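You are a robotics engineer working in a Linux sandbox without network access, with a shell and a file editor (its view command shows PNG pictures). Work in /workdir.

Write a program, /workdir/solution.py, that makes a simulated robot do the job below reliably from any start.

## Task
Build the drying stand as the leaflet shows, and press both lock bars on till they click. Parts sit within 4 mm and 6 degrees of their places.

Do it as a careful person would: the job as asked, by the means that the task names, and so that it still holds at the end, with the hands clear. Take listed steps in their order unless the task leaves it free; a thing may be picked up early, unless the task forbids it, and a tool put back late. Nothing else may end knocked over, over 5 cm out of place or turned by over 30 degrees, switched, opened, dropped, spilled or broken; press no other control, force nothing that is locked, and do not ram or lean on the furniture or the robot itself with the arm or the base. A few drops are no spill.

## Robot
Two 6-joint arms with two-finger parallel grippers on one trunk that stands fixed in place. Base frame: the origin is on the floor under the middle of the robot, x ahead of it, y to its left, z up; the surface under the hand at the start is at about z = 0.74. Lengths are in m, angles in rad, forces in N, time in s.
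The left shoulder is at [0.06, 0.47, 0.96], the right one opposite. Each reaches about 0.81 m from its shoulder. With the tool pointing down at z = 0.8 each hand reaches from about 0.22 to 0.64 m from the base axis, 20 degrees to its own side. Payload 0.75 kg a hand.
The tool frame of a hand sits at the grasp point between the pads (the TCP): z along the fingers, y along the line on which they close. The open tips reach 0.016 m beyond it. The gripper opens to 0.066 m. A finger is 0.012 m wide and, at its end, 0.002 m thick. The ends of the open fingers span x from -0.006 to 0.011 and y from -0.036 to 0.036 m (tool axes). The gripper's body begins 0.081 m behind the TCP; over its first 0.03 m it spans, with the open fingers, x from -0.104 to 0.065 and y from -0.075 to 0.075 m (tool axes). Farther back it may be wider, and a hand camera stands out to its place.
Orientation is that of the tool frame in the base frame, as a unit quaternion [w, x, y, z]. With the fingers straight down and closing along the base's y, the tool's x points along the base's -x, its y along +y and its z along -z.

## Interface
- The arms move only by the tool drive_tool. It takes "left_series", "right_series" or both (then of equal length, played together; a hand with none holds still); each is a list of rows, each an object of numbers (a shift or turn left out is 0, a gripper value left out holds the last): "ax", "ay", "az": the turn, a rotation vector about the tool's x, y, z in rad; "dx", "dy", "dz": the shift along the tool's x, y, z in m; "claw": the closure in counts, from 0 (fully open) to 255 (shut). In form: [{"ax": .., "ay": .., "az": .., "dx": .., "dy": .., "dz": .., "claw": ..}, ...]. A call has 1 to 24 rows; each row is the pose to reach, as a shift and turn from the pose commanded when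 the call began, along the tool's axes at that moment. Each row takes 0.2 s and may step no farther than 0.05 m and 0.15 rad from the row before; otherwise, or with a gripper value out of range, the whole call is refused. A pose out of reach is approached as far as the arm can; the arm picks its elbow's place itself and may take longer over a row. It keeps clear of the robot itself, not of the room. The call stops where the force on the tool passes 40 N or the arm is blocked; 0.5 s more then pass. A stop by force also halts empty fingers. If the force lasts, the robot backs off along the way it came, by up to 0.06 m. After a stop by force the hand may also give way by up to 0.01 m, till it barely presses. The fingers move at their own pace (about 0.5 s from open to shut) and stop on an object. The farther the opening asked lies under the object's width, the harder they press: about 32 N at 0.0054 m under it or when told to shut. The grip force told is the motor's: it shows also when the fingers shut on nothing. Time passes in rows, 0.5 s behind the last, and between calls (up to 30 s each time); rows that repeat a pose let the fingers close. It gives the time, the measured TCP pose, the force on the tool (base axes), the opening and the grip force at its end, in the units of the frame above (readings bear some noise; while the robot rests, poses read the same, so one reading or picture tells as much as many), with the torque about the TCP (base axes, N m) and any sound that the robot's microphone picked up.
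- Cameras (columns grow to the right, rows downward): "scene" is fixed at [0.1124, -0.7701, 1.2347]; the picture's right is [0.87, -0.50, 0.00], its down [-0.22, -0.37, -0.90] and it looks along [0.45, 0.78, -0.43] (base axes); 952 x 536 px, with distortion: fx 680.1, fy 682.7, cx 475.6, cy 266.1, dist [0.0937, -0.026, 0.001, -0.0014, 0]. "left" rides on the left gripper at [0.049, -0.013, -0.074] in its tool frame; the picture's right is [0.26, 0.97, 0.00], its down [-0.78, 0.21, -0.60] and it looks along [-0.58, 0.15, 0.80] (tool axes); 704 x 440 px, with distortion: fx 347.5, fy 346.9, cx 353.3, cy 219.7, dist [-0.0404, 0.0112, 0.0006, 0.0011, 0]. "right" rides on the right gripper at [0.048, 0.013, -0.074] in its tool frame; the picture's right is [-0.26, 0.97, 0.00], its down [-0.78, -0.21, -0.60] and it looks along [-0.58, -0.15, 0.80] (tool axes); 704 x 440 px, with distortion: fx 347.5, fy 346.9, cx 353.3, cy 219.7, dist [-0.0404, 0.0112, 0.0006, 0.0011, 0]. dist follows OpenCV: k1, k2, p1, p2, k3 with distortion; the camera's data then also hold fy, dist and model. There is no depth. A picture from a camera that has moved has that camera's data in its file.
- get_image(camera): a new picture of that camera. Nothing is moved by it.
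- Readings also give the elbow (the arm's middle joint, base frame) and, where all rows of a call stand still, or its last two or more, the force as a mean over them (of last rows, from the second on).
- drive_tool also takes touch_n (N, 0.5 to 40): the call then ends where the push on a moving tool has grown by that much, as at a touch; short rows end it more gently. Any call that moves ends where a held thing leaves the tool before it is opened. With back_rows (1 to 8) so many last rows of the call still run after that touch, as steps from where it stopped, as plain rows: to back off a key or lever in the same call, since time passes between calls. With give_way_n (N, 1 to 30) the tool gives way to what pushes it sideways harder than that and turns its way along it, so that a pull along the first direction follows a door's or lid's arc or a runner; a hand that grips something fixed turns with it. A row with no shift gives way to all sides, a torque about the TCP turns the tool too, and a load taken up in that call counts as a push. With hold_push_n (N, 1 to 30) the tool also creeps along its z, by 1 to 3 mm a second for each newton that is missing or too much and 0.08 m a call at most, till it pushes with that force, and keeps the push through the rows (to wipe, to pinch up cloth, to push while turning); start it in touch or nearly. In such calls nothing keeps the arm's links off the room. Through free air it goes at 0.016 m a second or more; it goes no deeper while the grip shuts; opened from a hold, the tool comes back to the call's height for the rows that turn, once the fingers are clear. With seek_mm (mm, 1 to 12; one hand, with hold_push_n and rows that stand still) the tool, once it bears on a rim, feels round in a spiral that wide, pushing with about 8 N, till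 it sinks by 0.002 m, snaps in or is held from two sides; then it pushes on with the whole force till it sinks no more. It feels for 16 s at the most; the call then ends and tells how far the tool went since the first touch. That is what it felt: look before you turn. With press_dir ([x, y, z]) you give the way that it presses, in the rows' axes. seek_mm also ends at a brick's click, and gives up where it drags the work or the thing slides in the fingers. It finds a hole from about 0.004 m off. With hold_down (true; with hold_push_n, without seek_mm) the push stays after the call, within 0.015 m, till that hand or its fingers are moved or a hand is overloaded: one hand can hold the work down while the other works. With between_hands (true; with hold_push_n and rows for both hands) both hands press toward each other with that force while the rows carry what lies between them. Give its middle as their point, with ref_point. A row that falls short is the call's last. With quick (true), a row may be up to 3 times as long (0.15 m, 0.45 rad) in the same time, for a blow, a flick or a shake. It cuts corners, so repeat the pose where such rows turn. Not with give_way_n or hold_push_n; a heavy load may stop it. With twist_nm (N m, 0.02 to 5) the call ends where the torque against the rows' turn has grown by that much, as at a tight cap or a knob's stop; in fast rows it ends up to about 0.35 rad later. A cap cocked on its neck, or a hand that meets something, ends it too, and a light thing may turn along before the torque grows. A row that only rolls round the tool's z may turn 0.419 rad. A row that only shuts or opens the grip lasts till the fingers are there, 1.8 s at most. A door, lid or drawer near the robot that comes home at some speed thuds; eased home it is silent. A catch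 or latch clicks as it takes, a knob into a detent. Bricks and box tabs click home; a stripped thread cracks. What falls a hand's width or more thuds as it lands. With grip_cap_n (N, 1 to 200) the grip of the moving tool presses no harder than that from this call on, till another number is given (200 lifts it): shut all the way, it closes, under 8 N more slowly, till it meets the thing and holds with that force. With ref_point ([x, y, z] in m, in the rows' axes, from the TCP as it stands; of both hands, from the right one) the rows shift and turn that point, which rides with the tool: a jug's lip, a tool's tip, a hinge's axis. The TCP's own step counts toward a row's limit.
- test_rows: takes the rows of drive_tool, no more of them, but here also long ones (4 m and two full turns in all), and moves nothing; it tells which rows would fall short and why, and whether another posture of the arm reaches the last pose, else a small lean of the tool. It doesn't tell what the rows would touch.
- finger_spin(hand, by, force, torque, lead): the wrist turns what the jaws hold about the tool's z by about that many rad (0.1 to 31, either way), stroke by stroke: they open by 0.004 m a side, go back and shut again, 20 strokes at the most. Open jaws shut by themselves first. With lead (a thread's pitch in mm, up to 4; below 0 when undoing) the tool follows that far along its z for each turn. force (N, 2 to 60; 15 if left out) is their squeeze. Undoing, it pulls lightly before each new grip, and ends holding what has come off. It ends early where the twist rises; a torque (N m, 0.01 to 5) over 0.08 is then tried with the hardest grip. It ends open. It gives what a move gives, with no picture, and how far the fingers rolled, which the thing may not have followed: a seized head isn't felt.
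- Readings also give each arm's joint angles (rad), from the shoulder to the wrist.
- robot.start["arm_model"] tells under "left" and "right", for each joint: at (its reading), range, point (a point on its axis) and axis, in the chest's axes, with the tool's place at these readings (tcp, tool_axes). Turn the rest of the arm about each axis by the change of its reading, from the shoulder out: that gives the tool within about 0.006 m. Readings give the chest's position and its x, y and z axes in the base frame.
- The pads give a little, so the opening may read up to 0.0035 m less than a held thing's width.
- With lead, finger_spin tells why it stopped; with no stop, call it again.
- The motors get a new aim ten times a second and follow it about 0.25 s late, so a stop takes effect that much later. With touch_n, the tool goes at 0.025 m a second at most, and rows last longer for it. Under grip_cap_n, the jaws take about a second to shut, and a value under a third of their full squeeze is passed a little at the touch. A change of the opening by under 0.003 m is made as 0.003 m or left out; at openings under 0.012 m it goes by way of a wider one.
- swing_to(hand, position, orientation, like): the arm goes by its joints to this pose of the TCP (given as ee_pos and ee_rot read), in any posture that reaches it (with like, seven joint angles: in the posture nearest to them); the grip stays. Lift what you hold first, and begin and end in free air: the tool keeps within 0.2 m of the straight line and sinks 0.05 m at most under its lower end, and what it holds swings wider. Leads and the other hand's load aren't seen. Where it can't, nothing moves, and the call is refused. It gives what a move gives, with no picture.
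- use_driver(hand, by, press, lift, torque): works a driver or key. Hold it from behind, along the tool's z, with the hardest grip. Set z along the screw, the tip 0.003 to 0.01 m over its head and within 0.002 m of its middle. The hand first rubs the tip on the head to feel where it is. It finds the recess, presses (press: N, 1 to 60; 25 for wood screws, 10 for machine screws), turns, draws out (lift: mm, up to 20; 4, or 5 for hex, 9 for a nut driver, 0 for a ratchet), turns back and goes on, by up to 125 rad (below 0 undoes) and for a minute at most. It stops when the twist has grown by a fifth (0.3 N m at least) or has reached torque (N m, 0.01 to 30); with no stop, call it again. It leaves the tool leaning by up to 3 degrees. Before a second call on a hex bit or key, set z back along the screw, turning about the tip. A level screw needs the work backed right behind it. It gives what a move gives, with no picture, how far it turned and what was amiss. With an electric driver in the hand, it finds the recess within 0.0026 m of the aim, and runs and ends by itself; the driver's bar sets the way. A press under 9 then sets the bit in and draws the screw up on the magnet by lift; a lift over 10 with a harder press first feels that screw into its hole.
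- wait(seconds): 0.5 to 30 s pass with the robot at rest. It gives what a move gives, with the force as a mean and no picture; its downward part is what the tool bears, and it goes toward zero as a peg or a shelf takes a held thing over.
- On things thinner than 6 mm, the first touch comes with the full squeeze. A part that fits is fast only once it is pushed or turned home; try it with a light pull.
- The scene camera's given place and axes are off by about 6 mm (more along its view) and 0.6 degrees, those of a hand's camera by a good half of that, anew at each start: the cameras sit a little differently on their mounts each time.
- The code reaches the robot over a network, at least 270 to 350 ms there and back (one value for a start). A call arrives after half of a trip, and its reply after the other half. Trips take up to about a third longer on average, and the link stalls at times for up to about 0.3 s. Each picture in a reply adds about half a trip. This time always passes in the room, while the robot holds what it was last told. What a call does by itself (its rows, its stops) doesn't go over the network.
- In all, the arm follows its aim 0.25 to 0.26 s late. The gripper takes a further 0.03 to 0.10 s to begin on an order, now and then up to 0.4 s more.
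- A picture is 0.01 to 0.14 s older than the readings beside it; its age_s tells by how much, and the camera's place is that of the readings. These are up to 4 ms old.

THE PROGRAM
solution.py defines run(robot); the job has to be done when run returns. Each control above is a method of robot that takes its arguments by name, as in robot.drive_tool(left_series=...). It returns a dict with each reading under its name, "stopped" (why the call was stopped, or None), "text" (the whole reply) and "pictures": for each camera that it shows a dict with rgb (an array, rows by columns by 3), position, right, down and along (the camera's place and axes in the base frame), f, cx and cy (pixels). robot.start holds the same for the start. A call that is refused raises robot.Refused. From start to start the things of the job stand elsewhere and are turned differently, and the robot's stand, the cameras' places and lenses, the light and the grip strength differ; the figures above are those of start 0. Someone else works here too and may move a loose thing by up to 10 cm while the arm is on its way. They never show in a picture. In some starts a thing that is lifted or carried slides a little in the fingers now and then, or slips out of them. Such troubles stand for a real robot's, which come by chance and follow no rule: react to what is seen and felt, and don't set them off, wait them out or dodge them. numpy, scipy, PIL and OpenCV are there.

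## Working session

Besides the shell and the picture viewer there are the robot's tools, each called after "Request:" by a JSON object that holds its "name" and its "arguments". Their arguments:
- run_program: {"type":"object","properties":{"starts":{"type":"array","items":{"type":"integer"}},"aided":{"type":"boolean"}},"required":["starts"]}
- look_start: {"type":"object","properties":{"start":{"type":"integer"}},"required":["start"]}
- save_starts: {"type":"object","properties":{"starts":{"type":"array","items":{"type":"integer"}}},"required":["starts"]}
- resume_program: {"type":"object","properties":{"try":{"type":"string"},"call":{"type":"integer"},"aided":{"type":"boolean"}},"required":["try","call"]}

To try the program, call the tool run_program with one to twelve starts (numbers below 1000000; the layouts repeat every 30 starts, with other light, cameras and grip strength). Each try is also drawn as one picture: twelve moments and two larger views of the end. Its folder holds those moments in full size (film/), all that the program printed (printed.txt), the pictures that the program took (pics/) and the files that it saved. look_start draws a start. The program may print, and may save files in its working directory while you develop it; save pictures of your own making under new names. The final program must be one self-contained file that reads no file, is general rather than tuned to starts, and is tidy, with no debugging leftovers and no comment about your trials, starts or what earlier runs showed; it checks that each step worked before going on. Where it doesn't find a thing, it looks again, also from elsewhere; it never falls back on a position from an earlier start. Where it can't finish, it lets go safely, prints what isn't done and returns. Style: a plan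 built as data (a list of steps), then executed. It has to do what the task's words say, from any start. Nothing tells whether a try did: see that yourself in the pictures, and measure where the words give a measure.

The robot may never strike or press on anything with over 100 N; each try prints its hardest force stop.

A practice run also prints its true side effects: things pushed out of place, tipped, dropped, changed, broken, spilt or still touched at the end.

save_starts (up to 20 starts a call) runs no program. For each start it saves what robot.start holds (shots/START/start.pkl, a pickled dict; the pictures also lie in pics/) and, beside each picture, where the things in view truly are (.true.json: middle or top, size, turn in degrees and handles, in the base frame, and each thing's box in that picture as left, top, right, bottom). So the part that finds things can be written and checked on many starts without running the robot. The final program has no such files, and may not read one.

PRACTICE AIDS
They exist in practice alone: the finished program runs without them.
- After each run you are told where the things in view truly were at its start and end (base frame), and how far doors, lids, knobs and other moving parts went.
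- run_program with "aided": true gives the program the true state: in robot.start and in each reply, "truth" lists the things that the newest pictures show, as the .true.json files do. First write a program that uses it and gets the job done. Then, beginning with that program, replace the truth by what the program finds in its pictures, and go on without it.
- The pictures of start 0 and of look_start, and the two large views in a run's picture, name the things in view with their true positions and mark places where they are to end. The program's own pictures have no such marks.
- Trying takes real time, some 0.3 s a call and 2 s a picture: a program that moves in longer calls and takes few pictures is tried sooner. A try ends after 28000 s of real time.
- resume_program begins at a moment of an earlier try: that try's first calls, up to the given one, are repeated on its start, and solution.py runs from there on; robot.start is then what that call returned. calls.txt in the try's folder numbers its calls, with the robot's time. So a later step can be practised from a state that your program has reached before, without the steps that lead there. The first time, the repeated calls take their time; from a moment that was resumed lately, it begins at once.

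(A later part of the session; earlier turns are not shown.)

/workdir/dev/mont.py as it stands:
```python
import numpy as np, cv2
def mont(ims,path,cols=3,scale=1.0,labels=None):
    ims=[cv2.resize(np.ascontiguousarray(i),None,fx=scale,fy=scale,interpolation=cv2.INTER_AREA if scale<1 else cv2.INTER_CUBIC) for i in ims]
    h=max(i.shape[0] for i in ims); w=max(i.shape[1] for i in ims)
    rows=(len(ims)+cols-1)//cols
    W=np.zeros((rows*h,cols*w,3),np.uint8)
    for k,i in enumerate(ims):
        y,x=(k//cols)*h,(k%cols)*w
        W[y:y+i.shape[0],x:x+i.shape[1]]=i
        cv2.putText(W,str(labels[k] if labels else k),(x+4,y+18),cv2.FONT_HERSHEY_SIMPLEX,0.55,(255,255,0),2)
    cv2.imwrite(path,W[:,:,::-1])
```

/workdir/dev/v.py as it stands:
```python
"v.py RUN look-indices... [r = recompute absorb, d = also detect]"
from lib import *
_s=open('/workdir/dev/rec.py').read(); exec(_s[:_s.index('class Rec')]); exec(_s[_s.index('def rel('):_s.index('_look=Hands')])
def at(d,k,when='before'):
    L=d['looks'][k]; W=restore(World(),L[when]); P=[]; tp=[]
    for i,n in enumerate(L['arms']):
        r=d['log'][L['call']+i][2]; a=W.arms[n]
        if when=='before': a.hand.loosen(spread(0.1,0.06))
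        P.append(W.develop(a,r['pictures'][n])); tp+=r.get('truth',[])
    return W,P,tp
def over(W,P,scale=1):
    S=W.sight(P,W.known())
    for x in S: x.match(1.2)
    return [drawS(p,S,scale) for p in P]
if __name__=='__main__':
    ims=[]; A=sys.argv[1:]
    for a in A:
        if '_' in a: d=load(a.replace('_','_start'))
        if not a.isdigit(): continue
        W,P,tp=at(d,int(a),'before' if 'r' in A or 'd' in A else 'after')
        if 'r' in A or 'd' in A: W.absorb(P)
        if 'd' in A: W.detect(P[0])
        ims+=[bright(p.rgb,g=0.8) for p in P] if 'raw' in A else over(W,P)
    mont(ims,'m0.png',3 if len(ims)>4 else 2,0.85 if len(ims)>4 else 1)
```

View /workdir/runs/023_start171/film.png

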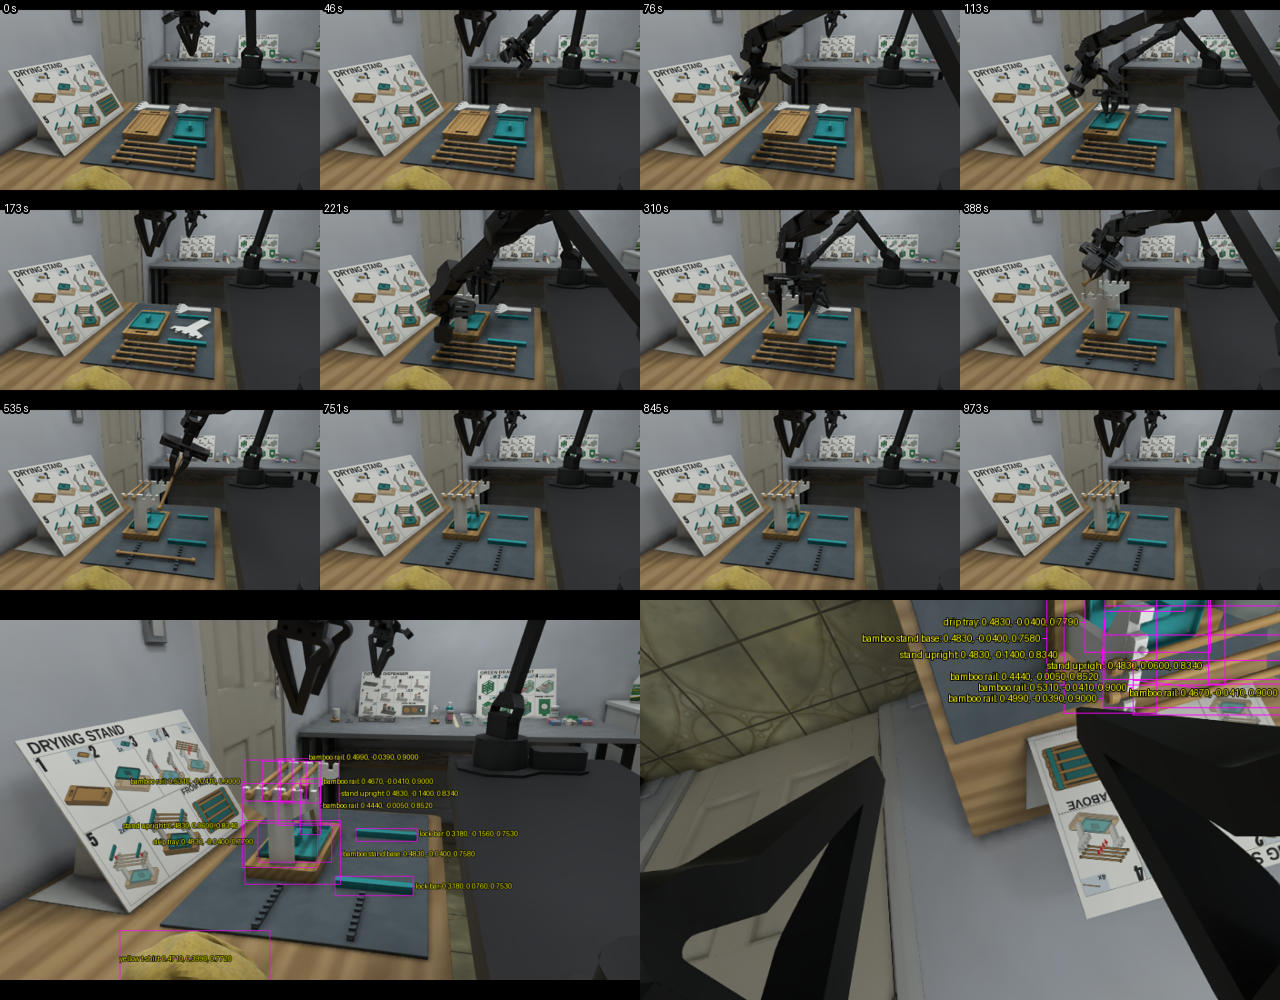

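```bash
cd /workdir/runs && for d in 01[1-9]_* 02*; do [ -f $d/events.txt ] || continue; awk -v d=$d '/ grasp /{g=$0; t0=substr($3,2)} / insert | lay_down | tow /{ph=$4} / grasp /{ph="pick"} /left the tool/{st="slip"} /not between the fingers/{print d, $6, ph, st, "dt", substr($3,2)-t0; st=""}' $d/events.txt | while read l; do echo "$l $(grep -h '^The stand\|^Not done' $d/printed.txt | cut -c1-22)"; done; done; ls -d 01[1-9]_* 02* | wc -l
```

```text
012_start30 upright lay_down slip dt 33 Not done: lay rail 2 i
012_start43 upright insert slip dt 19 Not done: set lock bar
012_start43 rail pick  dt 21 Not done: set lock bar
012_start46 rail pick slip dt 17 Not done: lay rail 4 i
015_start115 rail insert slip dt 32 The stand is built, an
015_start115 rail pick  dt 18 The stand is built, an
015_start119 tray insert slip dt 30 The stand is built, an
018_start120 upright insert slip dt 34 The stand is built, an
018_start142 rail insert slip dt 28 Not done: lay rail 4 i
021_start156 bar pick  dt 22 The stand is built, an
022_start163 rail insert slip dt 30 The stand is built, an
023_start171 rail insert slip dt 34 Not done: lay rail 4 i
023_start177 rail insert slip dt 28 The stand is built, an
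023_start181 rail insert slip dt 42 The stand is built, an
106
```

```bash
cd /workdir/dev && cat src/i_* src/g_*
```

```text
# --------------------------------------------------------------------------
# Planning: which hand takes which part how, and where the base should stand
# --------------------------------------------------------------------------

HALF_TURNS = turn("z", degrees(0, 180))
APPROACH = 70 * MM
LAST_STRETCH = 5 * MM
HOVER = 30 * MM
HEADROOM = 50 * MM
WORST_COST = 15.0
RELAY_COST = 2.5
TOW_COST = 0.9
HITCH_X = 113.3


class Grip:
    """The ways to pinch one kind of part: poses of the hand in the part's axes.

    Lengths are given in mm and angles in degrees, for the part as it lies.
    Twins are the turns that leave the part looking the same. With a roll, the
    hand comes from aside, and the pads square the part as they close.
    """

    def __init__(self, kind, width, opening, height, places, yaws, tilts, twins=HALF_TURNS, rolls=(0,)):
        self.width, self.opening, self.twins = width * MM, opening * MM, twins
        pivot = invert(LYING[kind]) @ shift(z=2 * height * MM)
        self.rolls = pivot @ shift(z=(width / 2 + 2) * MM * np.abs(np.sin(degrees(rolls)))) @ turn("x", degrees(rolls)) @ invert(pivot)
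        tips = products(shift(np.array(places) * MM, 0, height * MM), turn("z", degrees(yaws)),
                        shift(z=5 * MM * np.abs(np.sin(degrees(tilts)))) @ turn("y", degrees(tilts)))
        self.hands = invert(LYING[kind]) @ tips @ DOWN @ invert(TIP)
        self.costs = np.abs(tips[:, 0, 3] - places[0] * MM) / (100 * MM) + np.abs(rolls)[:, None, None] / 6

    def around(self, poses):
        """Poses of the hand, by pose of the part, twin and pinch."""
        return np.reshape(poses, (-1, 1, 1, 4, 4)) @ (self.twins[:, None] @ self.hands)


GRIPS = {
    "base": Grip("base", 14, 21.5, 12, [HITCH_X], [90, -90], [-35, -18, 0, 18, 35]),
    "tray": Grip("tray", 10, 26, 9, [0], [0], [-35, -25, -12, 0, 12, 25, 35]),
    "upright": Grip("upright", 44, 56, 2, [-3], [0, 180], [-35, -27, -15, 0, 15, 30, 40]),
    "rail": Grip("rail", 10, 20, 3, [0, 40, -40, 65, -65], [0], [-35, -20, 0, 20, 35],
                 products(HALF_TURNS, turn("x", degrees(0, 10, -10, 20, -20, 32, -32, 44, -44)))),
    "bar": Grip("bar", 16, 26, 2, [0, 20, -20], [0], [-38, -28, -15, 0, 15, 28, 38], rolls=(0, 12, -12, 21, -21)),
}

# How far above their seats the parts first meet the stand.
ENTRY = {"tray": RECESS_DEPTH, "upright": SLOT_DEPTH, "rail": UPRIGHT_TOP - NOTCH_Z, "bar": PEG_HEIGHT}
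# The points of each part that have to find their way in.
LEADS = {"tray": lift(rectangle(*TRAY[:2]), 0), "upright": lift(rectangle(UPRIGHT_THICK, STEM_WIDTH), 0),
         "rail": lift(rectangle(2 * SLOT_X, 0), 0), "bar": lift(rectangle(0, 64 * MM), 0)}

# A part's way in a hand to a goal, which is either the seat with that number or a spot to lay it down at.
Transfer = collections.namedtuple("Transfer", "cost arm part pinch goal seat roll", defaults=[None] * 5 + [IDENTITY])
IMPOSSIBLE = Transfer(np.inf)


def cheapest(moves):
    return min(moves, key=lambda move: move.cost, default=IMPOSSIBLE)


def awkwardness(hands):
    """What speaks against a hand's being turned like this."""
    lean = np.arccos(np.clip(-hands[..., 2, 2], -1, 1))
    return np.where(lean < 95 * DEG, 0.5 * lean ** 2 + 2 * hands[..., 2, 1] ** 2 - 0.15 * hands[..., 2, 0], np.inf)


def reach(arm, hands):
    """How hard it is for an arm to have its hand at and above these poses."""
    costs = []
    for poses in batches(hands.reshape(-1, 4, 4)):
        (joints, strain), (raised, raised_strain) = arm.solve(poses), arm.solve(shift(z=HEADROOM) @ poses)
        smooth = np.abs(raised - joints).max(-1) < 0.6
        costs.append(np.where(smooth, np.maximum(strain, 0.5 * raised_strain) + awkwardness(poses), np.inf))
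    return np.concatenate(costs).reshape(hands.shape[:-2])


def rough_reach(arm, bases, hands):
    """The same by the arm's stretch and the trunk alone, by pose of the base and pose of the hand in the base's axes."""
    shoulders, poses = apply(invert(bases), [arm.shoulder])[:, 0], hands.reshape(-1, 4, 4)
    spans = [cdist(shoulders, (poses @ shift(z=-WRIST_TO_TCP))[:, :3, 3] + rise * UP) for rise in (0, HEADROOM)]
    costs = np.maximum(stretch(spans[0]), 0.5 * stretch(spans[1])) + awkwardness(poses)
    points, (front, _, top) = apply(poses, arm.hand.shape.probes), TRUNK.shape.solids[0].max(0) + 12 * MM
    low = points[..., 2] < top - BOARD_Z
    for index in np.flatnonzero(low.any(1)):
        costs[apply(bases, points[index, low[index]])[..., 0].min(1) < front, index] = np.inf
    return costs.reshape(-1, *hands.shape[:-2])


def tow_paths():
    """Paths of the base, in its own axes, as one end is drawn along a straight line and the other trails."""
    hitch, wheelbase = HITCH_X * MM, HITCH_X * MM + BASE[0] / 2
    courses, lengths = degrees(np.arange(-180, 180, 18))[:, None], np.arange(15) * 14 * MM
    skews = 2 * np.arctan(np.tan(-courses / 2) * np.exp(-lengths / wheelbase))
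    paths = shift(hitch) @ turn("z", courses) @ shift(lengths) @ turn("z", skews) @ shift(-hitch)
    return HALF_TURNS[:, None, None] @ paths @ HALF_TURNS[:, None, None]


class Yard:
    """Where a series of tows can bring the base, past the other things on the board."""

    PATHS = tow_paths()
    CORNERS = lift(rectangle(*BASE[:2]), 0)
    OUTLINE = np.concatenate([*(along(*side, 15 * MM) for side in zip(CORNERS, np.roll(CORNERS, 1, 0))),
                              0.98 * CORNERS, lift(rectangle(BASE[0] + 12 * MM, 12 * MM), 0)])

    def __init__(self, world, others):
        self.world, grip = world, GRIPS["base"]
        self.fine, self.coarse = (world.grid(cell, (0.3, 0.33)) for cell in (3 * MM, 20 * MM))
        points = self.fine.reshape(-1, 3) + 9 * MM * UP
        gaps = [other.shape.distance(apply(invert(other.pose), points)) for other in [TRUNK, world.cradles, *others]]
        self.rooms = np.min(gaps, 0).reshape(self.fine.shape[:2])
        hitches = products(shift(*self.coarse.reshape(-1, 3).T), turn("z", degrees(np.arange(0, 180, 15))), shift(-HITCH_X * MM))
        efforts = [reach(arm, hitches[:, None] @ grip.hands).min(1) for arm in world.arms.values()]
        self.efforts = np.min(efforts, 0).reshape(*self.coarse.shape[:2], -1)

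    @staticmethod
    def cells(grid, points):
        cells = ((points - grid[0, 0])[..., :2] / (grid[1, 0, 0] - grid[0, 0, 0])).round().astype(int)
        return tuple(np.moveaxis(np.clip(cells, 0, np.array(grid.shape[:2]) - 1), -1, 0))

    def room(self, poses):
        """The gap to other things, and the overhang."""
        gaps = [self.rooms[self.cells(self.fine, apply(batch, self.OUTLINE))].min(-1) for batch in batches(poses)]
        return np.concatenate(gaps), self.world.overhang(apply(poses, self.CORNERS)).max(-1)

    def effort(self, poses, ends):
        hitches = poses[:, :3, 3] + poses[:, :3, 0] * HITCH_X * MM * (1 - 2 * ends[:, None])
        headings = (np.arctan2(poses[:, 1, 0], poses[:, 0, 0]) / (15 * DEG)).round().astype(int) % 12
        return self.efforts[(*self.cells(self.coarse, hitches), headings)]

    def tows(self, starts):
        """All tows from some poses, as columns: last pose, cost, and indices of start, end, course and length."""
        least, most = self.room(self.world.base.pose[None])
        ways, columns = np.indices((len(starts), *self.PATHS.shape[:2])).reshape(3, -1).T, []
        efforts = self.effort(starts[ways[:, 0]], ways[:, 1])
        for length in range(1, self.PATHS.shape[2]):
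            poses = starts[ways[:, 0]] @ self.PATHS[ways[:, 1], ways[:, 2], length]
            (rooms, overhangs), efforts = self.room(poses), np.maximum(efforts, self.effort(poses, ways[:, 1]))
            free = (rooms > min(6 * MM, least - 2 * MM)) & (overhangs < max(20 * MM, most + 5 * MM)) & (efforts < 6)
            ways, efforts = ways[free], efforts[free]
            columns.append((poses[free], TOW_COST + 0.3 * efforts + 0.02 * length, np.c_[ways, np.full(len(ways), length)]))
        return [np.concatenate(column) for column in zip(*columns)]

    def explore(self, starts, costs):
        """The poses that lie within a few tows of some poses, their costs, and from which of these they are reached."""
        poses, origins, fresh = starts, np.arange(len(starts)), np.arange(len(starts))
        for _ in range(3):
            reached, extra, ways = self.tows(poses[fresh])
            count, before = len(poses), fresh[ways[:, 0]]
            poses, costs, origins = np.r_[poses, reached], np.r_[costs, costs[before] + extra], np.r_[origins, origins[before]]
            order = np.argsort(costs)
            kept = order[np.unique((slot_places(poses[order]) / (20 * MM)).round() @ 100.0 ** np.arange(4), return_index=True)[1]]
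            poses, costs, origins, fresh = poses[kept], costs[kept], origins[kept], np.flatnonzero(kept >= count)
        rooms, overhangs = self.room(poses)
        return poses, costs + np.interp(rooms, [6 * MM, 30 * MM], [2.5, 0]) + np.interp(overhangs, [0, 20 * MM, 40 * MM], [0, 1, 5]), origins


def slot_places(bases):
    return apply(bases, SLOTS[:, :3, 3])[..., :2].reshape(-1, 4)


class Planner:
    """Plans for the parts as they lie or, in a rehearsal, for stand-ins of them."""

    def __init__(self, world, stand_ins=None):
        self.world, self.stand_ins = world, stand_ins
        self.arms = list(world.arms.values())

    def parts(self, *without):
        parts = self.stand_ins or [part for part in self.world.parts if part.found and not part.holder]
        return [part for part in parts if part not in without]

    def scenery(self, *without):
        """All that is in the way, with the lost parts of the stand where they were last."""
        world = self.world
        unseen = [part for part in world.lost(*KIT) if world.base in (part, part.parent)]
        return [TRUNK, world.surroundings, world.board, world.cradles, *unseen, *self.parts(*without)]

    def after(self, move):
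        """A planner for the time after a move, and the stand-in of the part that was moved."""
        stand_in = Body(move.part.shape, move.goal, move.part.kind)
        return Planner(self.world, [*self.parts(move.part), stand_in]), stand_in

    def viewpoint(self, arm, points, distances, elevations, bodies=(), shunned=()):
        """The cost and the joint angles of the best view of some points for a
        hand's camera, past these bodies and away from the shunned poses."""
        joints, costs = viewpoints(arm, points.mean(0), distances, elevations)
        hand, here, lens = arm.hand.pose, arm.camera.pose, self.world.lenses[arm]
        cameras = arm.poses(joints, arm.gap)[2] @ arm.camera.local
        fingers = [Body(finger.shape, hand @ shift(y=sign * WIDEST_GAP / 2)) for finger, sign in zip(arm.fingers, (1, -1))]
        seen = apply(here @ invert(cameras), points).reshape(-1, 3)
        shown = (lens.holds(lens.project(seen)[0], 25) & ~hidden(seen, here[:3, 3], fingers)).reshape(-1, len(points))
        eyes = cameras[:, :3, 3]
        costs = costs + 0.15 * np.linalg.norm(joints - arm.joints, axis=1) + 4 * np.linalg.norm(eyes - points.mean(0), axis=1)
        for camera in shunned:
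            costs += np.interp(np.linalg.norm(eyes - camera[:3, 3], axis=1), [0.05, 0.15], [2, 0])
            costs += np.interp(cameras[:, :3, 0] @ camera[:3, 0], [0.3, 1], [0, 1])
        chosen = np.argsort(costs - 6 * shown.mean(1))[:800]
        space = Space(arm, [*self.scenery(), *bodies], WIDEST_GAP)
        chosen = chosen[space.clearance(joints[chosen], 30 * MM) >= 30 * MM][:60]
        views = [(costs[index] - 6 * (shown[index] & ~hidden(points, eyes[index], space.obstacles)).mean(), joints[index])
                 for index in chosen]
        return min(views, key=lambda view: view[0], default=(np.inf, None))

    @staticmethod
    def approachable(arm, kind, hands, costs, obstacles, short=0.0, leeway=0.0, enough=40):
        """The costs, made infinite but for the cheapest poses that the open hand can get to, or that far short of.
        The leeway is taken off the margins."""
        flat, poses = costs.ravel(), hands.reshape(-1, 4, 4)
        order, free = np.argsort(flat)[:np.isfinite(flat).sum()], np.full(flat.shape, np.inf)
        space = Space(arm, obstacles, GRIPS[kind].opening)
        while len(order) and np.isfinite(free).sum() < enough:
            chosen, order = order[:150], order[150:]
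            for back, margin in [(short, 0.0), (APPROACH / 2, 4 * MM), (APPROACH, 5 * MM)]:
                joints, strain = arm.solve(poses[chosen] @ shift(z=-back))
                chosen = chosen[np.isfinite(strain) & (space.clearance(joints, margin) >= margin - leeway)]
            free[chosen] = flat[chosen]
        return free.reshape(costs.shape)

    def picks(self, arm, part):
        """The cost of picking a part up, by roll, twin and pinch."""
        grip = GRIPS[part.kind]
        hands = grip.around(part.pose @ grip.rolls)
        costs = reach(arm, hands) + grip.costs
        for miss in self.world.misses:
            costs += np.interp(np.abs(apply(hands - miss, [(0, 0, 0), (0.02, 0, -0.05)])).max((-1, -2)), [10 * MM, 40 * MM], [1, 0])
        return self.approachable(arm, part.kind, hands, costs, self.scenery(part), LAST_STRETCH)

    def places(self, arm, kind, goals, obstacles, extra=0.0):
        """The cost of putting a part down, by goal, twin and pinch."""
        hands = GRIPS[kind].around(goals)
        return self.approachable(arm, kind, hands, reach(arm, hands) + extra, obstacles)

    def transfers(self, parts, targets):
        """For each target (goals, their costs and further obstacles) the best
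        way to bring one of the parts to one of its goals."""
        kind, grip, best = parts[0].kind, GRIPS[parts[0].kind], [IMPOSSIBLE] * len(targets)
        for arm in self.arms:
            picks = np.array([self.picks(arm, part) for part in parts])
            for index, (goals, goal_costs, obstacles) in enumerate(targets):
                totals = self.places(arm, kind, goals, self.scenery(*parts) + obstacles,
                                     picks.min((0, 1, 2)) + np.reshape(goal_costs, (-1, 1, 1)))
                if totals.min(initial=np.inf) < best[index].cost:
                    goal, _, pinch = np.unravel_index(totals.argmin(), totals.shape)
                    part, roll, twin = np.unravel_index(picks[..., pinch].argmin(), picks.shape[:3])
                    hold = grip.twins[twin] @ grip.hands[pinch]
                    best[index] = Transfer(totals.min(), arm, parts[part], hold, goals[goal], roll=grip.rolls[roll])
        return best

    def spots(self, part, others, spacing, room, turns=360):
        """Poses at which a part could lie on the board with some room around it, and the room there."""
        xs, ys = (np.arange(-size / 2, size / 2, spacing) for size in BOARD[:2])
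        poses = products(shift(xs), shift(y=ys), turn("z", degrees(np.arange(0, turns, 15))), LYING[part.kind])
        poses = poses[(np.abs(apply(poses, part.shape.vertices)[..., :2]) < BOARD[:2] / 2).all((1, 2))]
        poses, rooms = self.world.board.pose @ poses, np.full(len(poses), np.inf)
        for other in [self.world.cradles, *others]:
            rooms = np.minimum(rooms, separation(part.shape, poses, other))
            poses, rooms = poses[rooms > room], rooms[rooms > room]
        return poses, rooms

    def relay(self, part, goal):
        """The best way to lay a part down where a new pinch can bring it to a goal."""
        spots, rooms = self.spots(part, self.parts(part), 25 * MM, 12 * MM, 360 if part.kind == "upright" else 180)
        if part.kind == "rail":
            spots, rooms = (array[::1 + len(array) // 100] for array in (spots, rooms))
        onward, obstacles = np.full(len(spots), np.inf), self.scenery(part)
        hands = GRIPS[part.kind].around(spots)
        for arm in self.arms:
            totals = reach(arm, hands) + self.places(arm, part.kind, goal, obstacles)[0].min(0)
            totals[totals > totals.min((1, 2), keepdims=True)] = np.inf
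            onward = np.minimum(onward, self.approachable(arm, part.kind, hands, totals, obstacles, enough=600).min((1, 2)))
        costs = onward + np.interp(rooms, [12 * MM, 30 * MM], [0.6, 0]) + RELAY_COST / 2
        return self.transfers([part], [(spots[costs < np.inf], costs[costs < np.inf], [])])[0]

    def direct(self, parts, seats, index):
        return self.transfers(parts, [(seats[[index]], 0.0, [])])[0]._replace(seat=index)

    def fill(self, parts, seats, index):
        """The best way to bring one of the parts to a seat: directly, or by laying it down first."""
        move = self.direct(parts, seats, index)
        return cheapest([move, *(self.relay(part, seats[index]) for part in parts[:2] if move.cost > RELAY_COST)])

    def next_move(self, parts, seats, seated):
        """The next move toward filling the seats with the parts, where some seats (by number) hold a part already.
        The seat that would be the hardest to fill last is taken first."""
        if parts[0].kind == "upright":
            return self.upright_moves(parts, seats, seated)[0]
        free = [index for index in range(len(seats)) if index not in seated]
        rest = [[Body(parts[0].shape, seats[other]) for other in free if other != index] for index in free]
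        moves = self.transfers(parts, [(seats[[index]], 0.0, bodies) for index, bodies in zip(free * 2, [[]] * len(free) + rest)])
        choice = np.minimum([move.cost for move in moves], WORST_COST).reshape(2, -1).sum(0).argmax()
        return self.fill(parts, seats, free[choice]) if moves[choice].cost > RELAY_COST else moves[choice]._replace(seat=free[choice])

    def upright_moves(self, parts, seats, seated):
        """The first move of the easiest way to stand the uprights up, and the cost of them all.
        An upright may stand in one slot for a while, to go on to the other from there."""
        best, bound = IMPOSSIBLE, np.inf
        for part, index in itertools.product(parts, {0, 1} - set(seated)):
            move = self.fill([part], seats, index) if bound > 1.5 * RELAY_COST else self.direct([part], seats, index)
            total = move.cost
            if total < bound and len(parts) > 1:
                planner, standing = self.after(move._replace(goal=seats[index]))
                rest = planner.upright_moves([other for other in parts if other is not part], seats, {index: standing})[1]
                total += min(rest, 2 * WORST_COST)
            if total < bound:
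                best, bound = move, total
        for index, standing in seated.items():
            move = self.direct([standing], seats, 1 - index) if bound > 1.5 * RELAY_COST else IMPOSSIBLE
            if move.cost + 1 < bound:
                total = move.cost + 1 + self.after(move)[0].fill(parts, seats, index).cost
                if total < bound:
                    best, bound = move, total
        return best, bound

    def rehearse(self, base, kind):
        """The cost of fitting the parts of one kind with the base at a pose and all earlier kinds fitted."""
        earlier = list(SEATS)[:list(SEATS).index(kind)]
        stand = [Body(SHAPES["base"], base), *(Body(SHAPES[each], base @ seat) for each in earlier for seat in SEATS[each])]
        planner = Planner(self.world, stand + [part for part in self.parts() if part.kind not in ["base", *earlier]])
        loose, seats, seated, total = [part for part in self.parts() if part.kind == kind], base @ SEATS[kind], {}, 0.0
        if kind == "upright" and loose:
            return min(planner.upright_moves(loose, seats, seated)[1], 4 * WORST_COST)
        for _ in range(2 * len(loose)):
            move = planner.next_move(loose, seats, seated) if loose else IMPOSSIBLE
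            if move.cost == np.inf:
                break
            planner, stand_in = planner.after(move)
            total += move.cost
            loose.remove(move.part)
            if move.seat is None:
                loose.insert(0, stand_in)
            else:
                seated[move.seat] = stand_in
        return total + 2 * WORST_COST * len(loose)

    def estimate(self, bases, kind):
        """The same by reach alone, for many poses of the base."""
        parts, grip = [part.pose for part in self.parts() if part.kind == kind], GRIPS[kind]
        if not parts:
            return np.zeros(len(bases))
        picks = np.array([reach(arm, grip.around(parts)).min(1) + grip.costs[0] for arm in self.arms])[:, :, None, None]
        totals, orders = [], list(itertools.permutations(range(len(SEATS[kind])), len(parts)))
        for batch in batches(bases, 300):
            places = np.array([rough_reach(arm, batch, grip.around(SEATS[kind])).min(2) for arm in self.arms])[:, None]
            direct = (picks + places).min((0, -1))
            passed_on = np.minimum(direct.min(-1, keepdims=True), 3 * RELAY_COST) if kind == "upright" else RELAY_COST
            table = np.minimum(direct, (np.minimum(picks.min(-1), passed_on) + places.min(-1)).min(0) + RELAY_COST)
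            totals.append(np.min([table[range(len(parts)), :, order].sum(0) for order in orders], 0))
        return np.minimum(np.concatenate(totals), 2 * WORST_COST * len(parts))

    def tow(self, end, course, length, fitted):
        """The best hold for a tow, with the base's path as the move's goal."""
        base, grip = self.world.base, GRIPS["base"]
        path, pinches = base.pose @ Yard.PATHS[end, course, :length + 1], grip.twins[end] @ grip.hands
        moves = [Transfer(cost, arm, base, pinch, path)
                 for arm in self.arms for cost, pinch in zip(reach(arm, path[:, None] @ pinches).max(0), pinches) if cost < np.inf]
        for move in sorted(moves, key=lambda move: move.cost):
            joints = move.arm.solve(path @ move.pinch)[0]
            if np.abs(np.diff(joints, axis=0)).max() < 1 and Space(move.arm, self.scenery(*fitted), grip.opening).allows(joints, 2 * MM):
                return move
        return IMPOSSIBLE

    def base_move(self, kinds, intended=None):
        """The first of some tows that make fitting these kinds of parts easier by more than they cost,
        and the pose that they lead to. A pose that was intended before is favoured."""
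        base, best = self.world.base, (None, None)
        fitted = [part for part in self.parts() if base in (part, part.parent)]
        bound = sum(self.rehearse(base.pose, kind) for kind in kinds) - 2.0
        if bound < TOW_COST:
            return best
        yard = Yard(self.world, self.parts(*fitted))
        firsts, costs, ways = yard.tows(base.pose[None])
        moves = [self.tow(*way[1:], fitted) for way in ways]
        possible = [index for index, move in enumerate(moves) if move.cost < np.inf]
        if not possible:
            return best
        spots, costs, origins = yard.explore(firsts[possible], costs[possible])
        estimates = {kind: self.estimate(spots, kind) for kind in kinds}
        hopes, places = sum(estimates.values()) + costs, slot_places(spots)
        for tried in range(40):
            favoured = intended is not None and tried < 2
            index = (hopes + np.abs(places - slot_places(intended)).max(1) / (8 * MM) if favoured else hopes).argmin()
            if hopes.min() + 0.3 * tried >= bound:
                break
            total = hopes[index] - 1.5 * favoured
            for kind in sorted(kinds, key=["tray", "bar", "upright", "rail"].index):
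                if total < bound:
                    total += self.rehearse(spots[index], kind) - estimates[kind][index]
            if total < bound:
                best, bound = (moves[possible[origins[index]]]._replace(cost=total), spots[index]), total
            letdown = np.clip(total - hopes[index], 0, 10)
            hopes += np.interp(np.abs(places - places[index]).max(1), [25 * MM, 70 * MM], [0.3 * letdown, 0], left=np.inf)
        return best


# --------------------------------------------------------------------------
# Free space: clearances, routes and viewpoints
# --------------------------------------------------------------------------

PARKED = np.array([0.45, -0.25, 1.75, 0.0, 1.35, 0.45])
TRAVEL_CLEARANCE = 22 * MM
DETOURS = products(shift(z=[0, 0.05, 0.11, 0.19]), shift([0, 0.06, -0.06, 0, 0], [0, 0, 0, 0.06, -0.06]))
GAZES = turn("x", degrees(-18, -8, 6))


def separation(shape, poses, obstacle, limit=30 * MM):
    """The gap between a shape at each of some poses and an obstacle, up to a limit."""
    other, slack = obstacle.shape, shape.margin + obstacle.shape.margin
    gaps, into = np.full(len(poses), limit), invert(obstacle.pose)
    near = np.flatnonzero(other.beside(apply(into, apply(poses, shape.middle[None])[:, 0]), shape.radius + slack + limit))
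    if len(near):
        relative = into @ poses[near]
        for solid, points in [(other, apply(relative, shape.probes)), (shape, apply(invert(relative), other.probes))]:
            rows, columns = np.nonzero(solid.beside(points, slack + limit))
            np.minimum.at(gaps, near[rows], solid.distance(points[rows, columns]) - slack)
    return gaps


def joint_path(chain, start, end, stride=30 * MM):
    """Evenly spaced joint angles after the start, in steps that fit a row."""
    tools = chain.tool(np.linspace(start, end, 9))
    distance, angle = np.max([apart(*pair) for pair in zip(tools, tools[1:])], 0) * 8
    return np.linspace(start, end, int(max(distance / stride, angle / 0.11)) + 2)[1:]


class Body:
    """A shape at a given pose."""

    def __init__(self, shape, pose, kind=None):
        self.shape, self.pose, self.kind = shape, pose, kind


TRUNK = Body(trunk_shape(), IDENTITY)


class Space:
    """The room that one arm has, with what it carries (a shape and its pose in the hand)."""

    def __init__(self, arm, obstacles, gap, load=None):
        self.arm, self.gap, self.load = arm, gap, load
        self.obstacles = [Body(obstacle.shape, obstacle.pose) for obstacle in obstacles]

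    def gaps(self, joints, limit):
        """The gaps at each row of joint angles, for one pair of bodies after the other."""
        movers = list(zip([body.shape for body in self.arm.bodies], self.arm.poses(np.atleast_2d(joints), self.gap)))[1:]
        if self.load:
            movers.append((self.load.shape, movers[1][1] @ self.load.pose))
        for (shape, poses), obstacle in itertools.product(movers[::-1], self.obstacles):
            yield separation(shape, poses, obstacle, limit)
        # The robot guards its trunk by the readings, not by the true poses.
        yield separation(self.arm.hand.shape, self.arm.chain.tool(np.atleast_2d(joints)), TRUNK, limit)

    def clearance(self, joints, limit=TRAVEL_CLEARANCE):
        return np.min(list(self.gaps(joints, limit)), 0)

    def allows(self, joints, margin):
        return all((gaps >= margin).all() for gaps in self.gaps(joints, max(np.max(margin), 0.0)))

    def route(self, start, goal):
        """Joint angles along a free way, by places above both ends where needed; None without one."""
        chain = self.arm.chain
        tools = chain.tool(np.array([start, goal]))
        at_ends = self.clearance([start, goal]) - 3 * MM

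        def free_leg(first, last):
            leg = joint_path(chain, first, last)
            away = np.linalg.norm(chain.tool(leg)[:, None, :3, 3] - tools[:, :3, 3], axis=2)
            return self.allows(leg, np.minimum((at_ends + 0.1 * away).min(1), TRAVEL_CLEARANCE))

        def exits(joints, tool):
            vias, strain = chain.solve(products(DETOURS, tool, shift(z=[0, -50 * MM])))
            vias = vias[np.isfinite(strain) & (np.abs(vias - joints).max(1) < 1.2)]
            return [joints, *(via for via in [*vias[1:], PARKED] if free_leg(joints, via))]

        if free_leg(start, goal):
            return joint_path(chain, start, goal)
        ways = [np.array([start, *vias, goal]) for vias in itertools.product(exits(start, tools[0]), exits(goal, tools[1]))]
        ways.sort(key=lambda way: np.linalg.norm(np.diff(way, axis=0)[:, :3], axis=1).sum())
        for way in ways[:20] + ways[20::1 + len(ways) // 150] + [np.array([start, PARKED, PARKED, goal])]:
            if all(free_leg(way[leg], way[leg + 1]) for leg in (1, 0, 2)):
                return np.concatenate([joint_path(chain, *leg) for leg in zip(way, way[1:])])
        return None


def viewpoints(arm, target, distances, elevations):
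    """Joint angles at which the hand's camera faces a point, and their strain."""
    cameras = products(shift(*target), turn("z", degrees(np.arange(0, 360, 20))), turn("y", np.pi / 2 + degrees(elevations)),
                       shift(z=-np.array(distances)), turn("z", degrees(np.arange(0, 360, 30))), GAZES)
    joints, strain = arm.solve(cameras @ invert(arm.camera.local))
    return joints[strain < 1.5], strain[strain < 1.5]
```

```bash
cd /workdir/dev && python v.py 023_171 59 60 61 62 64 65 raw
```

```text
(no output)
```

View /workdir/dev/m0.png

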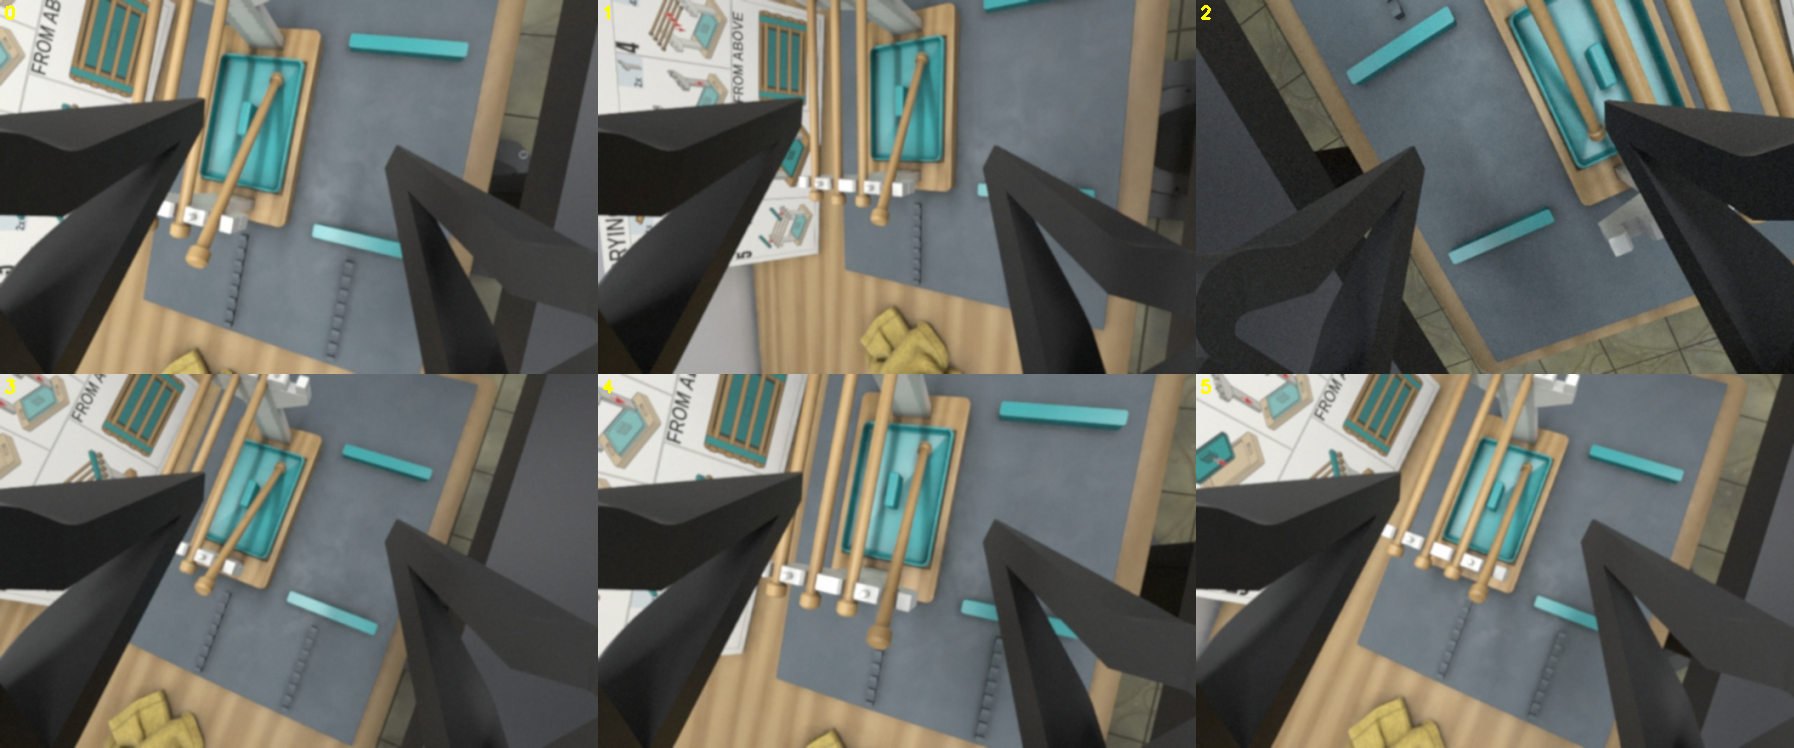

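```bash
cd /workdir/dev && cat src/h_*; sed -n 95,168p src/e_*
```

```text
# --------------------------------------------------------------------------
# Driving the robot
# --------------------------------------------------------------------------

# How far a joint gives per N m, and how far its friction lets it trail its aim.
SOFTNESS = np.array([0.0014, 0.0014, 0.00105, 0.005, 0.005, 0.01])
PLAY = np.array([0.0023, 0.0033, 0.007, 0.003, 0.003, 0.003])
PLAY_PER_LOAD = np.array([0, 0.00083, 0, 0, 0, 0])
ROWS_PER_CALL = 24


class Trouble(Exception):
    """A step did not go as it should; it may be tried again."""


def quaternion(pose):
    x, y, z, w = Rotation.from_matrix(pose[:3, :3]).as_quat()
    return [float(value) for value in (w, x, y, z)]


class Rig:
    """The robot's controls, in terms of the world's true poses."""

    def __init__(self, robot, world):
        self.robot, self.world = robot, world
        self.aims = {}
        self.leads = {arm: np.zeros(3) for arm in world.arms.values()}
        self.reply = None
        self.clicked = False
        self.take(robot.start)

    def take(self, reply):
        self.reply = reply
        self.clicked |= any(sound in str(reply.get("heard")) for sound in ("snap", "click"))
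        for name, arm in self.world.arms.items():
            joints = np.delete(np.array(reply[name + "_joint angles"], float), 2)
            slopes = arm.chain.jacobian(joints)[:3]
            miss = reply[name + "_ee_pos"] - arm.chain.tool(joints)[:3, 3]
            arm.set_joints(joints + slopes.T @ np.linalg.solve(slopes @ slopes.T + 0.02 * np.eye(3), miss))
            arm.set_gap(reply[name + "_finger_gap"])

    def force(self, arm):
        return np.array(self.reply[arm.name + "_force"])

    def photograph(self, arm):
        arm.hand.loosen(spread(0.1, 0.06))
        return self.world.develop(arm, self.robot.get_image(camera=arm.name)["pictures"][arm.name])

    @staticmethod
    def aim_for(arm, joints, lean=0.0, push=np.zeros(3)):
        """The pose to command so that the soft joints come to rest at these angles."""
        load = arm.chain.load(joints)
        torque = arm.chain.jacobian(joints)[:3].T @ push
        lean = np.clip(lean + torque / 0.3, -1, 1)
        return arm.chain.tool(joints + SOFTNESS * (torque - load) + (PLAY + PLAY_PER_LOAD * np.abs(load)) * lean)

    def anchor(self, arm):
        """Makes the commanded pose known exactly, by swinging to where the arm is."""
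        aim = self.aim_for(arm, arm.joints)
        try:
            self.take(self.robot.swing_to(hand=arm.name, position=aim[:3, 3].tolist(), orientation=quaternion(aim),
                                          like=np.insert(arm.joints, 2, 0).tolist()))
            self.aims[arm] = aim
        except self.robot.Refused:
            self.aims.setdefault(arm, aim)

    def send(self, arm, aims, gap=None, **options):
        """Commands poses, one a row. Gives the reason if the robot stopped."""
        poses = [self.aims[arm]]
        for aim in aims:
            distance, angle = apart(poses[-1], aim)
            count = int(max(distance / 0.045, angle / 0.125)) + 1
            poses += [between(poses[-1], aim, share) for share in np.arange(1, count + 1) / count]
        claw = {} if gap is None else {"claw": int(round(255 * (1 - np.clip(gap / WIDEST_GAP, 0, 1))))}
        for first in range(1, len(poses), ROWS_PER_CALL):
            batch, into = poses[first:first + ROWS_PER_CALL], invert(self.aims[arm])
            rows = [dict(zip(("dx", "dy", "dz", "ax", "ay", "az"), to_twist(into @ pose).tolist()), **claw) for pose in batch]
            self.take(self.robot.drive_tool(**{arm.name + "_series": rows}, **options))
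            self.aims[arm] = batch[-1]
            reason = self.reply["stopped"] or ("short of its aim" if "out of reach" in self.reply["text"] else None)
            if reason:
                self.aims[arm] = arm.chain.tool(arm.joints)
                self.anchor(arm)
                return reason
        return None

    def follow(self, arm, path, gap=None, push=np.zeros(3)):
        """Moves along joint angles, leading each joint by its friction. It ends
        pushing with the given force or, without one, with the joints at ease."""
        aims, lean = [], np.zeros(6)
        for previous, joints in zip([arm.joints, *path], path):
            lean = np.clip(lean + (joints - previous) / 0.001, -1, 1)
            aims.append(self.aim_for(arm, joints, lean))
        return self.send(arm, aims + [aims[-1], self.aim_for(arm, path[-1], 0.0, push)], gap)

    def glide(self, arm, pose, stride=8 * MM, gap=None, push=np.zeros(3)):
        """Moves the hand straight to a pose, aiming beyond it by what the arm has lately fallen short."""
        start, aim = arm.hand.pose, shift(*self.leads[arm]) @ pose
        distance, angle = apart(start, aim)
        count = int(max(distance / stride, angle / 0.06)) + 1
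        path, _ = arm.solve(np.array([between(start, aim, share) for share in np.arange(1, count + 1) / count]))
        stop = self.follow(arm, np.unwrap([arm.joints, *path], axis=0)[1:], gap, push)
        miss = (pose - arm.hand.pose)[:3, 3]
        if not push.any() and np.linalg.norm(miss) < 4 * MM:
            self.leads[arm] = 0.95 * self.leads[arm] + 0.25 * miss
        return stop

    def grip(self, arm, gap):
        """Opens or shuts the fingers, and waits till they stand."""
        for _ in range(3):
            self.send(arm, [self.aims[arm]] * 2, gap)
            if abs(arm.gap - gap) < 2 * MM or (gap < arm.gap and self.reply[arm.name + "_finger_force"] > 15):
                break


    @property
    def local(self):
        joints = self.joints + self.errors
        if self.cached[0] != joints.tobytes():
            self.cached = joints.tobytes(), self.nominal @ self.chain.tool(joints)
        return self.cached[1]

    def read(self, joints):
        self.joints = joints
        into_tool = np.kron(np.eye(2), self.local[:3, :3].T)
        self.basis = into_tool @ self.chain.jacobian(joints + self.errors)


class ArmModel:
    """Where an arm's links, fingers and camera truly are, given its readings."""

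    WOBBLE = spread(0.7, 0.15)

    def __init__(self, belief, name):
        side = 1 if name == "right" else -1
        self.name, self.belief, self.chain = name, belief, Chain(side)
        self.root = Frame(belief, WORK_MIDDLE, spread(20, 1.7))
        self.linkage = Linkage(belief, self.chain, self.root)
        mount = camera_pose([0.0483, side * 0.013, -0.0738], [-side * 0.2564, 0.9666, 0], [-0.5762, -side * 0.153, 0.8028])
        self.flange = Frame(belief, IDENTITY, spread(1.0, 0.3), self.linkage)
        self.hand = Frame(belief, IDENTITY, self.WOBBLE, self.flange, hand_shape(mount))
        self.camera = Frame(belief, mount, spread(np.array([2.5, 2.5, 3.5]), 0.3), self.hand)
        self.fingers = [Frame(belief, IDENTITY, parent=self.hand, shape=finger_shape(sign)) for sign in (1, -1)]
        self.links = [Frame(belief, IDENTITY, parent=self.root, shape=shape) for shape in link_shapes()]
        self.bodies = [*self.links, self.hand, *self.fingers]
        self.gap = WIDEST_GAP
        # Over the table, the errors of root and joints nearly cancel at the fingertips.
        self.linkage.read(self.chain.solve(shift(0.4, -0.15 * side, 0.87) @ DOWN)[0])
        belief.measure(self.hand.rows()[:3], np.zeros(3), np.full(3, (6 * MM) ** 2))

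    @property
    def joints(self):
        return self.linkage.joints

    @property
    def shoulder(self):
        return apply(self.root.pose @ self.linkage.nominal, self.chain.shoulder)

    def set_joints(self, joints):
        """Takes a reading; what the error model leaves out fades with the way travelled."""
        kept = np.exp(-np.linalg.norm(joints - self.joints) / 1.0)
        block = self.hand.block
        self.belief.mean[block] *= kept
        self.belief.cov[block] *= kept
        self.belief.cov[:, block] *= kept
        self.hand.loosen((1 - kept ** 2) * self.WOBBLE)
        self.linkage.read(joints)
        for link, pose in zip(self.links, self.chain.links(joints + self.linkage.errors)):
            link.nominal = self.linkage.nominal @ pose

    def set_gap(self, gap):
        self.gap = gap
        for finger, sign in zip(self.fingers, (1, -1)):
            finger.nominal = shift(y=sign * gap / 2)

    def solve(self, poses):
        """The readings at which the hand truly has these poses, and their strain."""
        tools = poses @ invert(self.flange.local @ self.hand.local)
        joints, strain = self.chain.solve(self.root.nominal @ invert(self.root.pose) @ tools)
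        return joints - self.linkage.errors, strain

    def poses(self, joints, gap):
        """True poses of the arm's bodies at these readings."""
        root = self.root.pose @ self.linkage.nominal
        upper, fore, _, tool = (root @ link for link in self.chain.links(joints + self.linkage.errors))
        hand = tool @ (self.flange.local @ self.hand.local)
        return [upper, fore, hand, hand @ shift(y=gap / 2), hand @ shift(y=-gap / 2)]
```

```bash
cd /workdir/dev && cat lib.py | head -70; cat dry.py
```

```text
import glob, os, sys, pickle, json, time
os.environ.setdefault('OPENBLAS_NUM_THREADS','1')
for _f in sorted(glob.glob(os.path.dirname(os.path.abspath(__file__))+'/src/[a-x]_*.py')): exec(compile(open(_f).read(),_f,'exec'))
from mont import mont
np.set_printoptions(suppress=True,linewidth=200,precision=4)
def camT(p):
    u,s,vt=np.linalg.svd(np.array([p['right'],p['down'],p['along']]).T); T=shift(*p['position']); T[:3,:3]=u@vt; return T
KIND={'bamboo stand base':'base','drip tray':'tray','stand upright':'upright','bamboo rail':'rail','lock bar':'bar','stand parts board':'board'}
def true_poses(th):
    out={}
    for t in th:
        k=KIND.get(t['name'])
        if not k: continue
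        T=shift(*t['centre'])@turn('z',t['yaw']*DEG)
        if k=='upright': T=shift(*t['centre'])@turn('y',np.pi/2)@shift(z=-0.0815)
        elif k=='board': T=shift(*t['centre'][:2],0.746)
        elif k!='rail': T=T@shift(z=-t['size'][2]/2)
        out[(k,tuple(t['centre']))]=(k,T)
    return list(out.values())
def drawS(pic,S,scale=1):
    im=cv2.resize(np.clip(pic.rgb,0,255).astype(np.uint8),None,fx=scale,fy=scale,interpolation=cv2.INTER_CUBIC)
    for s in S:
        if s.picture is not pic or not len(s): continue
        u,n,_=s.lay_out(); f=getattr(s,'found',np.zeros(len(u)))
        for a,b in zip((u+0.5)*scale-0.5,f):
            if abs(a).max()<5000: cv2.circle(im,(int(a[0]*8),int(a[1]*8)),7,(255,0,255) if b>0.5 else (255,255,0),-1,cv2.LINE_AA,3)
    return im
def wire(im,pic,frames,scale=1,col=(0,255,0)):
    for f in frames:
        u,z=pic.project(apply(f.pose,f.shape.probes))
        for a in ((u+0.5)*scale-0.5)[(z>0.01)&pic.holds(u,0)]: cv2.circle(im,(int(a[0]*8),int(a[1]*8)),8,col,-1,cv2.LINE_AA,3)
    return im
def bright(rgb,scale=1,g=0.6): return cv2.resize(np.clip(255*(np.asarray(rgb)/255.)**g,0,255).astype(np.uint8),None,fx=scale,fy=scale,interpolation=cv2.INTER_CUBIC)
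def q_of(r,h): return np.delete(np.array(r[h+'_joint angles']),2)
def shot_truth(s):
    th={}
    for f in glob.glob(f'/workdir/shots/{s}/pics/*.true.json'):
        j=json.load(open(f)); j=j if isinstance(j,list) else j.get('things',j)
        for t in j: th[(t['name'],tuple(t['centre']))]=t
    return true_poses(th.values())
def errs(W,tp):
    out=[]
    for t in [W.board]+W.parts:
        if not t.found: out.append(t.kind[:3]+' --'); continue
        c=apply(t.pose,t.shape.middle); e=[np.linalg.norm(apply(T,t.shape.middle)-c) for k,T in tp if k==t.kind]
        out.append('%s %.0f/%.2f'%(t.kind[:3],1e3*min(e or [0]),getattr(t,'note',[0])[0]))
    return ' '.join(out)
def load(run):
    d=pickle.load(open(f'/workdir/runs/{run}/log.pkl','rb'))
    for n,kw,r in d['log']:
        if isinstance(r,dict):
            for p in (r.get('pictures') or {}).values(): p['rgb']=np.ascontiguousarray(cv2.imdecode(p['rgb'],1)[...,::-1])
    return d
S9=[0,5,6,7,10,11,13,16,17,24,27,29]
def true_world(s,W=None):
    W=W or World(); tp=shot_truth(s)
    for k,T in tp:
        t=W.lost(k)[0]; t.put(T); t.found=True
    return W
def xyy(T): return '(%.3f %.3f %.0f)'%(T[0,3],T[1,3],heading(T)/DEG)
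"kinematic dry run with true poses and no pictures"
from lib import *
import lib
exec(open('/workdir/dev/rec.py').read(),vars(lib))
class Dry:
    class Refused(Exception): pass
    def __init__(s,n):
        s.start=pickle.load(open(f'/workdir/shots/{n%100}/start.pkl','rb')); s.r={k:v for k,v in s.start.items() if k!='pictures'}; s.cmd={}; s.r['text']=''; s.r['stopped']=None
    def go(s,h,T):
        ch=Chain(1 if h=='right' else -1); q,_=ch.solve(T)
        q=q+SOFTNESS*ch.load(q); s.r[h+'_joint angles']=np.insert(q,2,0); s.r[h+'_ee_pos']=ch.tool(q)[:3,3]; s.cmd[h]=T
    def swing_to(s,hand,position,orientation,like):
        T=shift(*position); T[:3,:3]=Rotation.from_quat(np.roll(orientation,-1)).as_matrix(); s.go(hand,T); return dict(s.r)
    def drive_tool(s,**k):
        s.r['text']=''
        for h in ('left','right'):
            rows=k.get(h+'_series')
            if rows:
                s.r['clock']+=0.2*len(rows)+0.9; r=rows[-1]; s.go(h,s.cmd[h]@from_twist([r[x] for x in 'dx dy dz ax ay az'.split()]))
                if 'claw' in r: s.r[h+'_finger_gap']=0.066*(1-r['claw']/255) if r['claw']<255 else s.width; s.r[h+'_finger_force']=33*(r['claw']==255)
        return dict(s.r)
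def main(n):
    D=Dry(n); R=lib._R[0]=lib.Rec(D)
    def look(self,*arms,**kw):
        for a in arms: self.world.lenses.setdefault(a,Picture(D.start['pictures'][a.name],a.camera))
        if n>=100 and not R.looks:
            g=np.random.default_rng(n); B=self.world.belief
            for a in self.arms:
                i=np.r_[a.root.block,a.linkage.block]; B.mean[i]=g.multivariate_normal(np.zeros(12),B.cov[np.ix_(i,i)]*0.6)
                a.set_joints(a.joints)
        R.looks.append(0); return [None],[]
    Hands.look=look
    World.detect=lambda W,p,*a:true_world(n%100,W) if not W.board.found else None
    Job.press=lambda self,arm:setattr(self.rig,'clicked',not self.held(arm))
    def grasp(self,m): D.width=GRIPS[m.part.kind].width; return GR(self,m)
    Job.grasp=grasp
    t0=time.time(); lib._run(R); open(f'/tmp/dry{n}.txt','w').write('\n'.join(R.ev))
    pickle.dump(lib.snap(R.job.world),open(f'/tmp/dry{n}.pkl','wb'))
    import resource; print(n,'cpu %.0f MB %d robot %.0f'%(time.time()-t0,resource.getrusage(0).ru_maxrss/1024,R.clock),xyy(R.job.world.base.pose),' '.join('%s:%s%s'%(e.split()[4][0],e.split()[5][:3],e.split()[7]) if ' grasp ' in e else '>' for e in R.ev if ' grasp ' in e or ' lay_down ' in e),flush=True)
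GR=Job.grasp; _af=Rig.aim_for; Rig.aim_for=staticmethod(lambda arm,j,lean=0.,push=None:_af(arm,j,lean))
if __name__=='__main__':
    for n in map(int,sys.argv[1:]): main(n)
```

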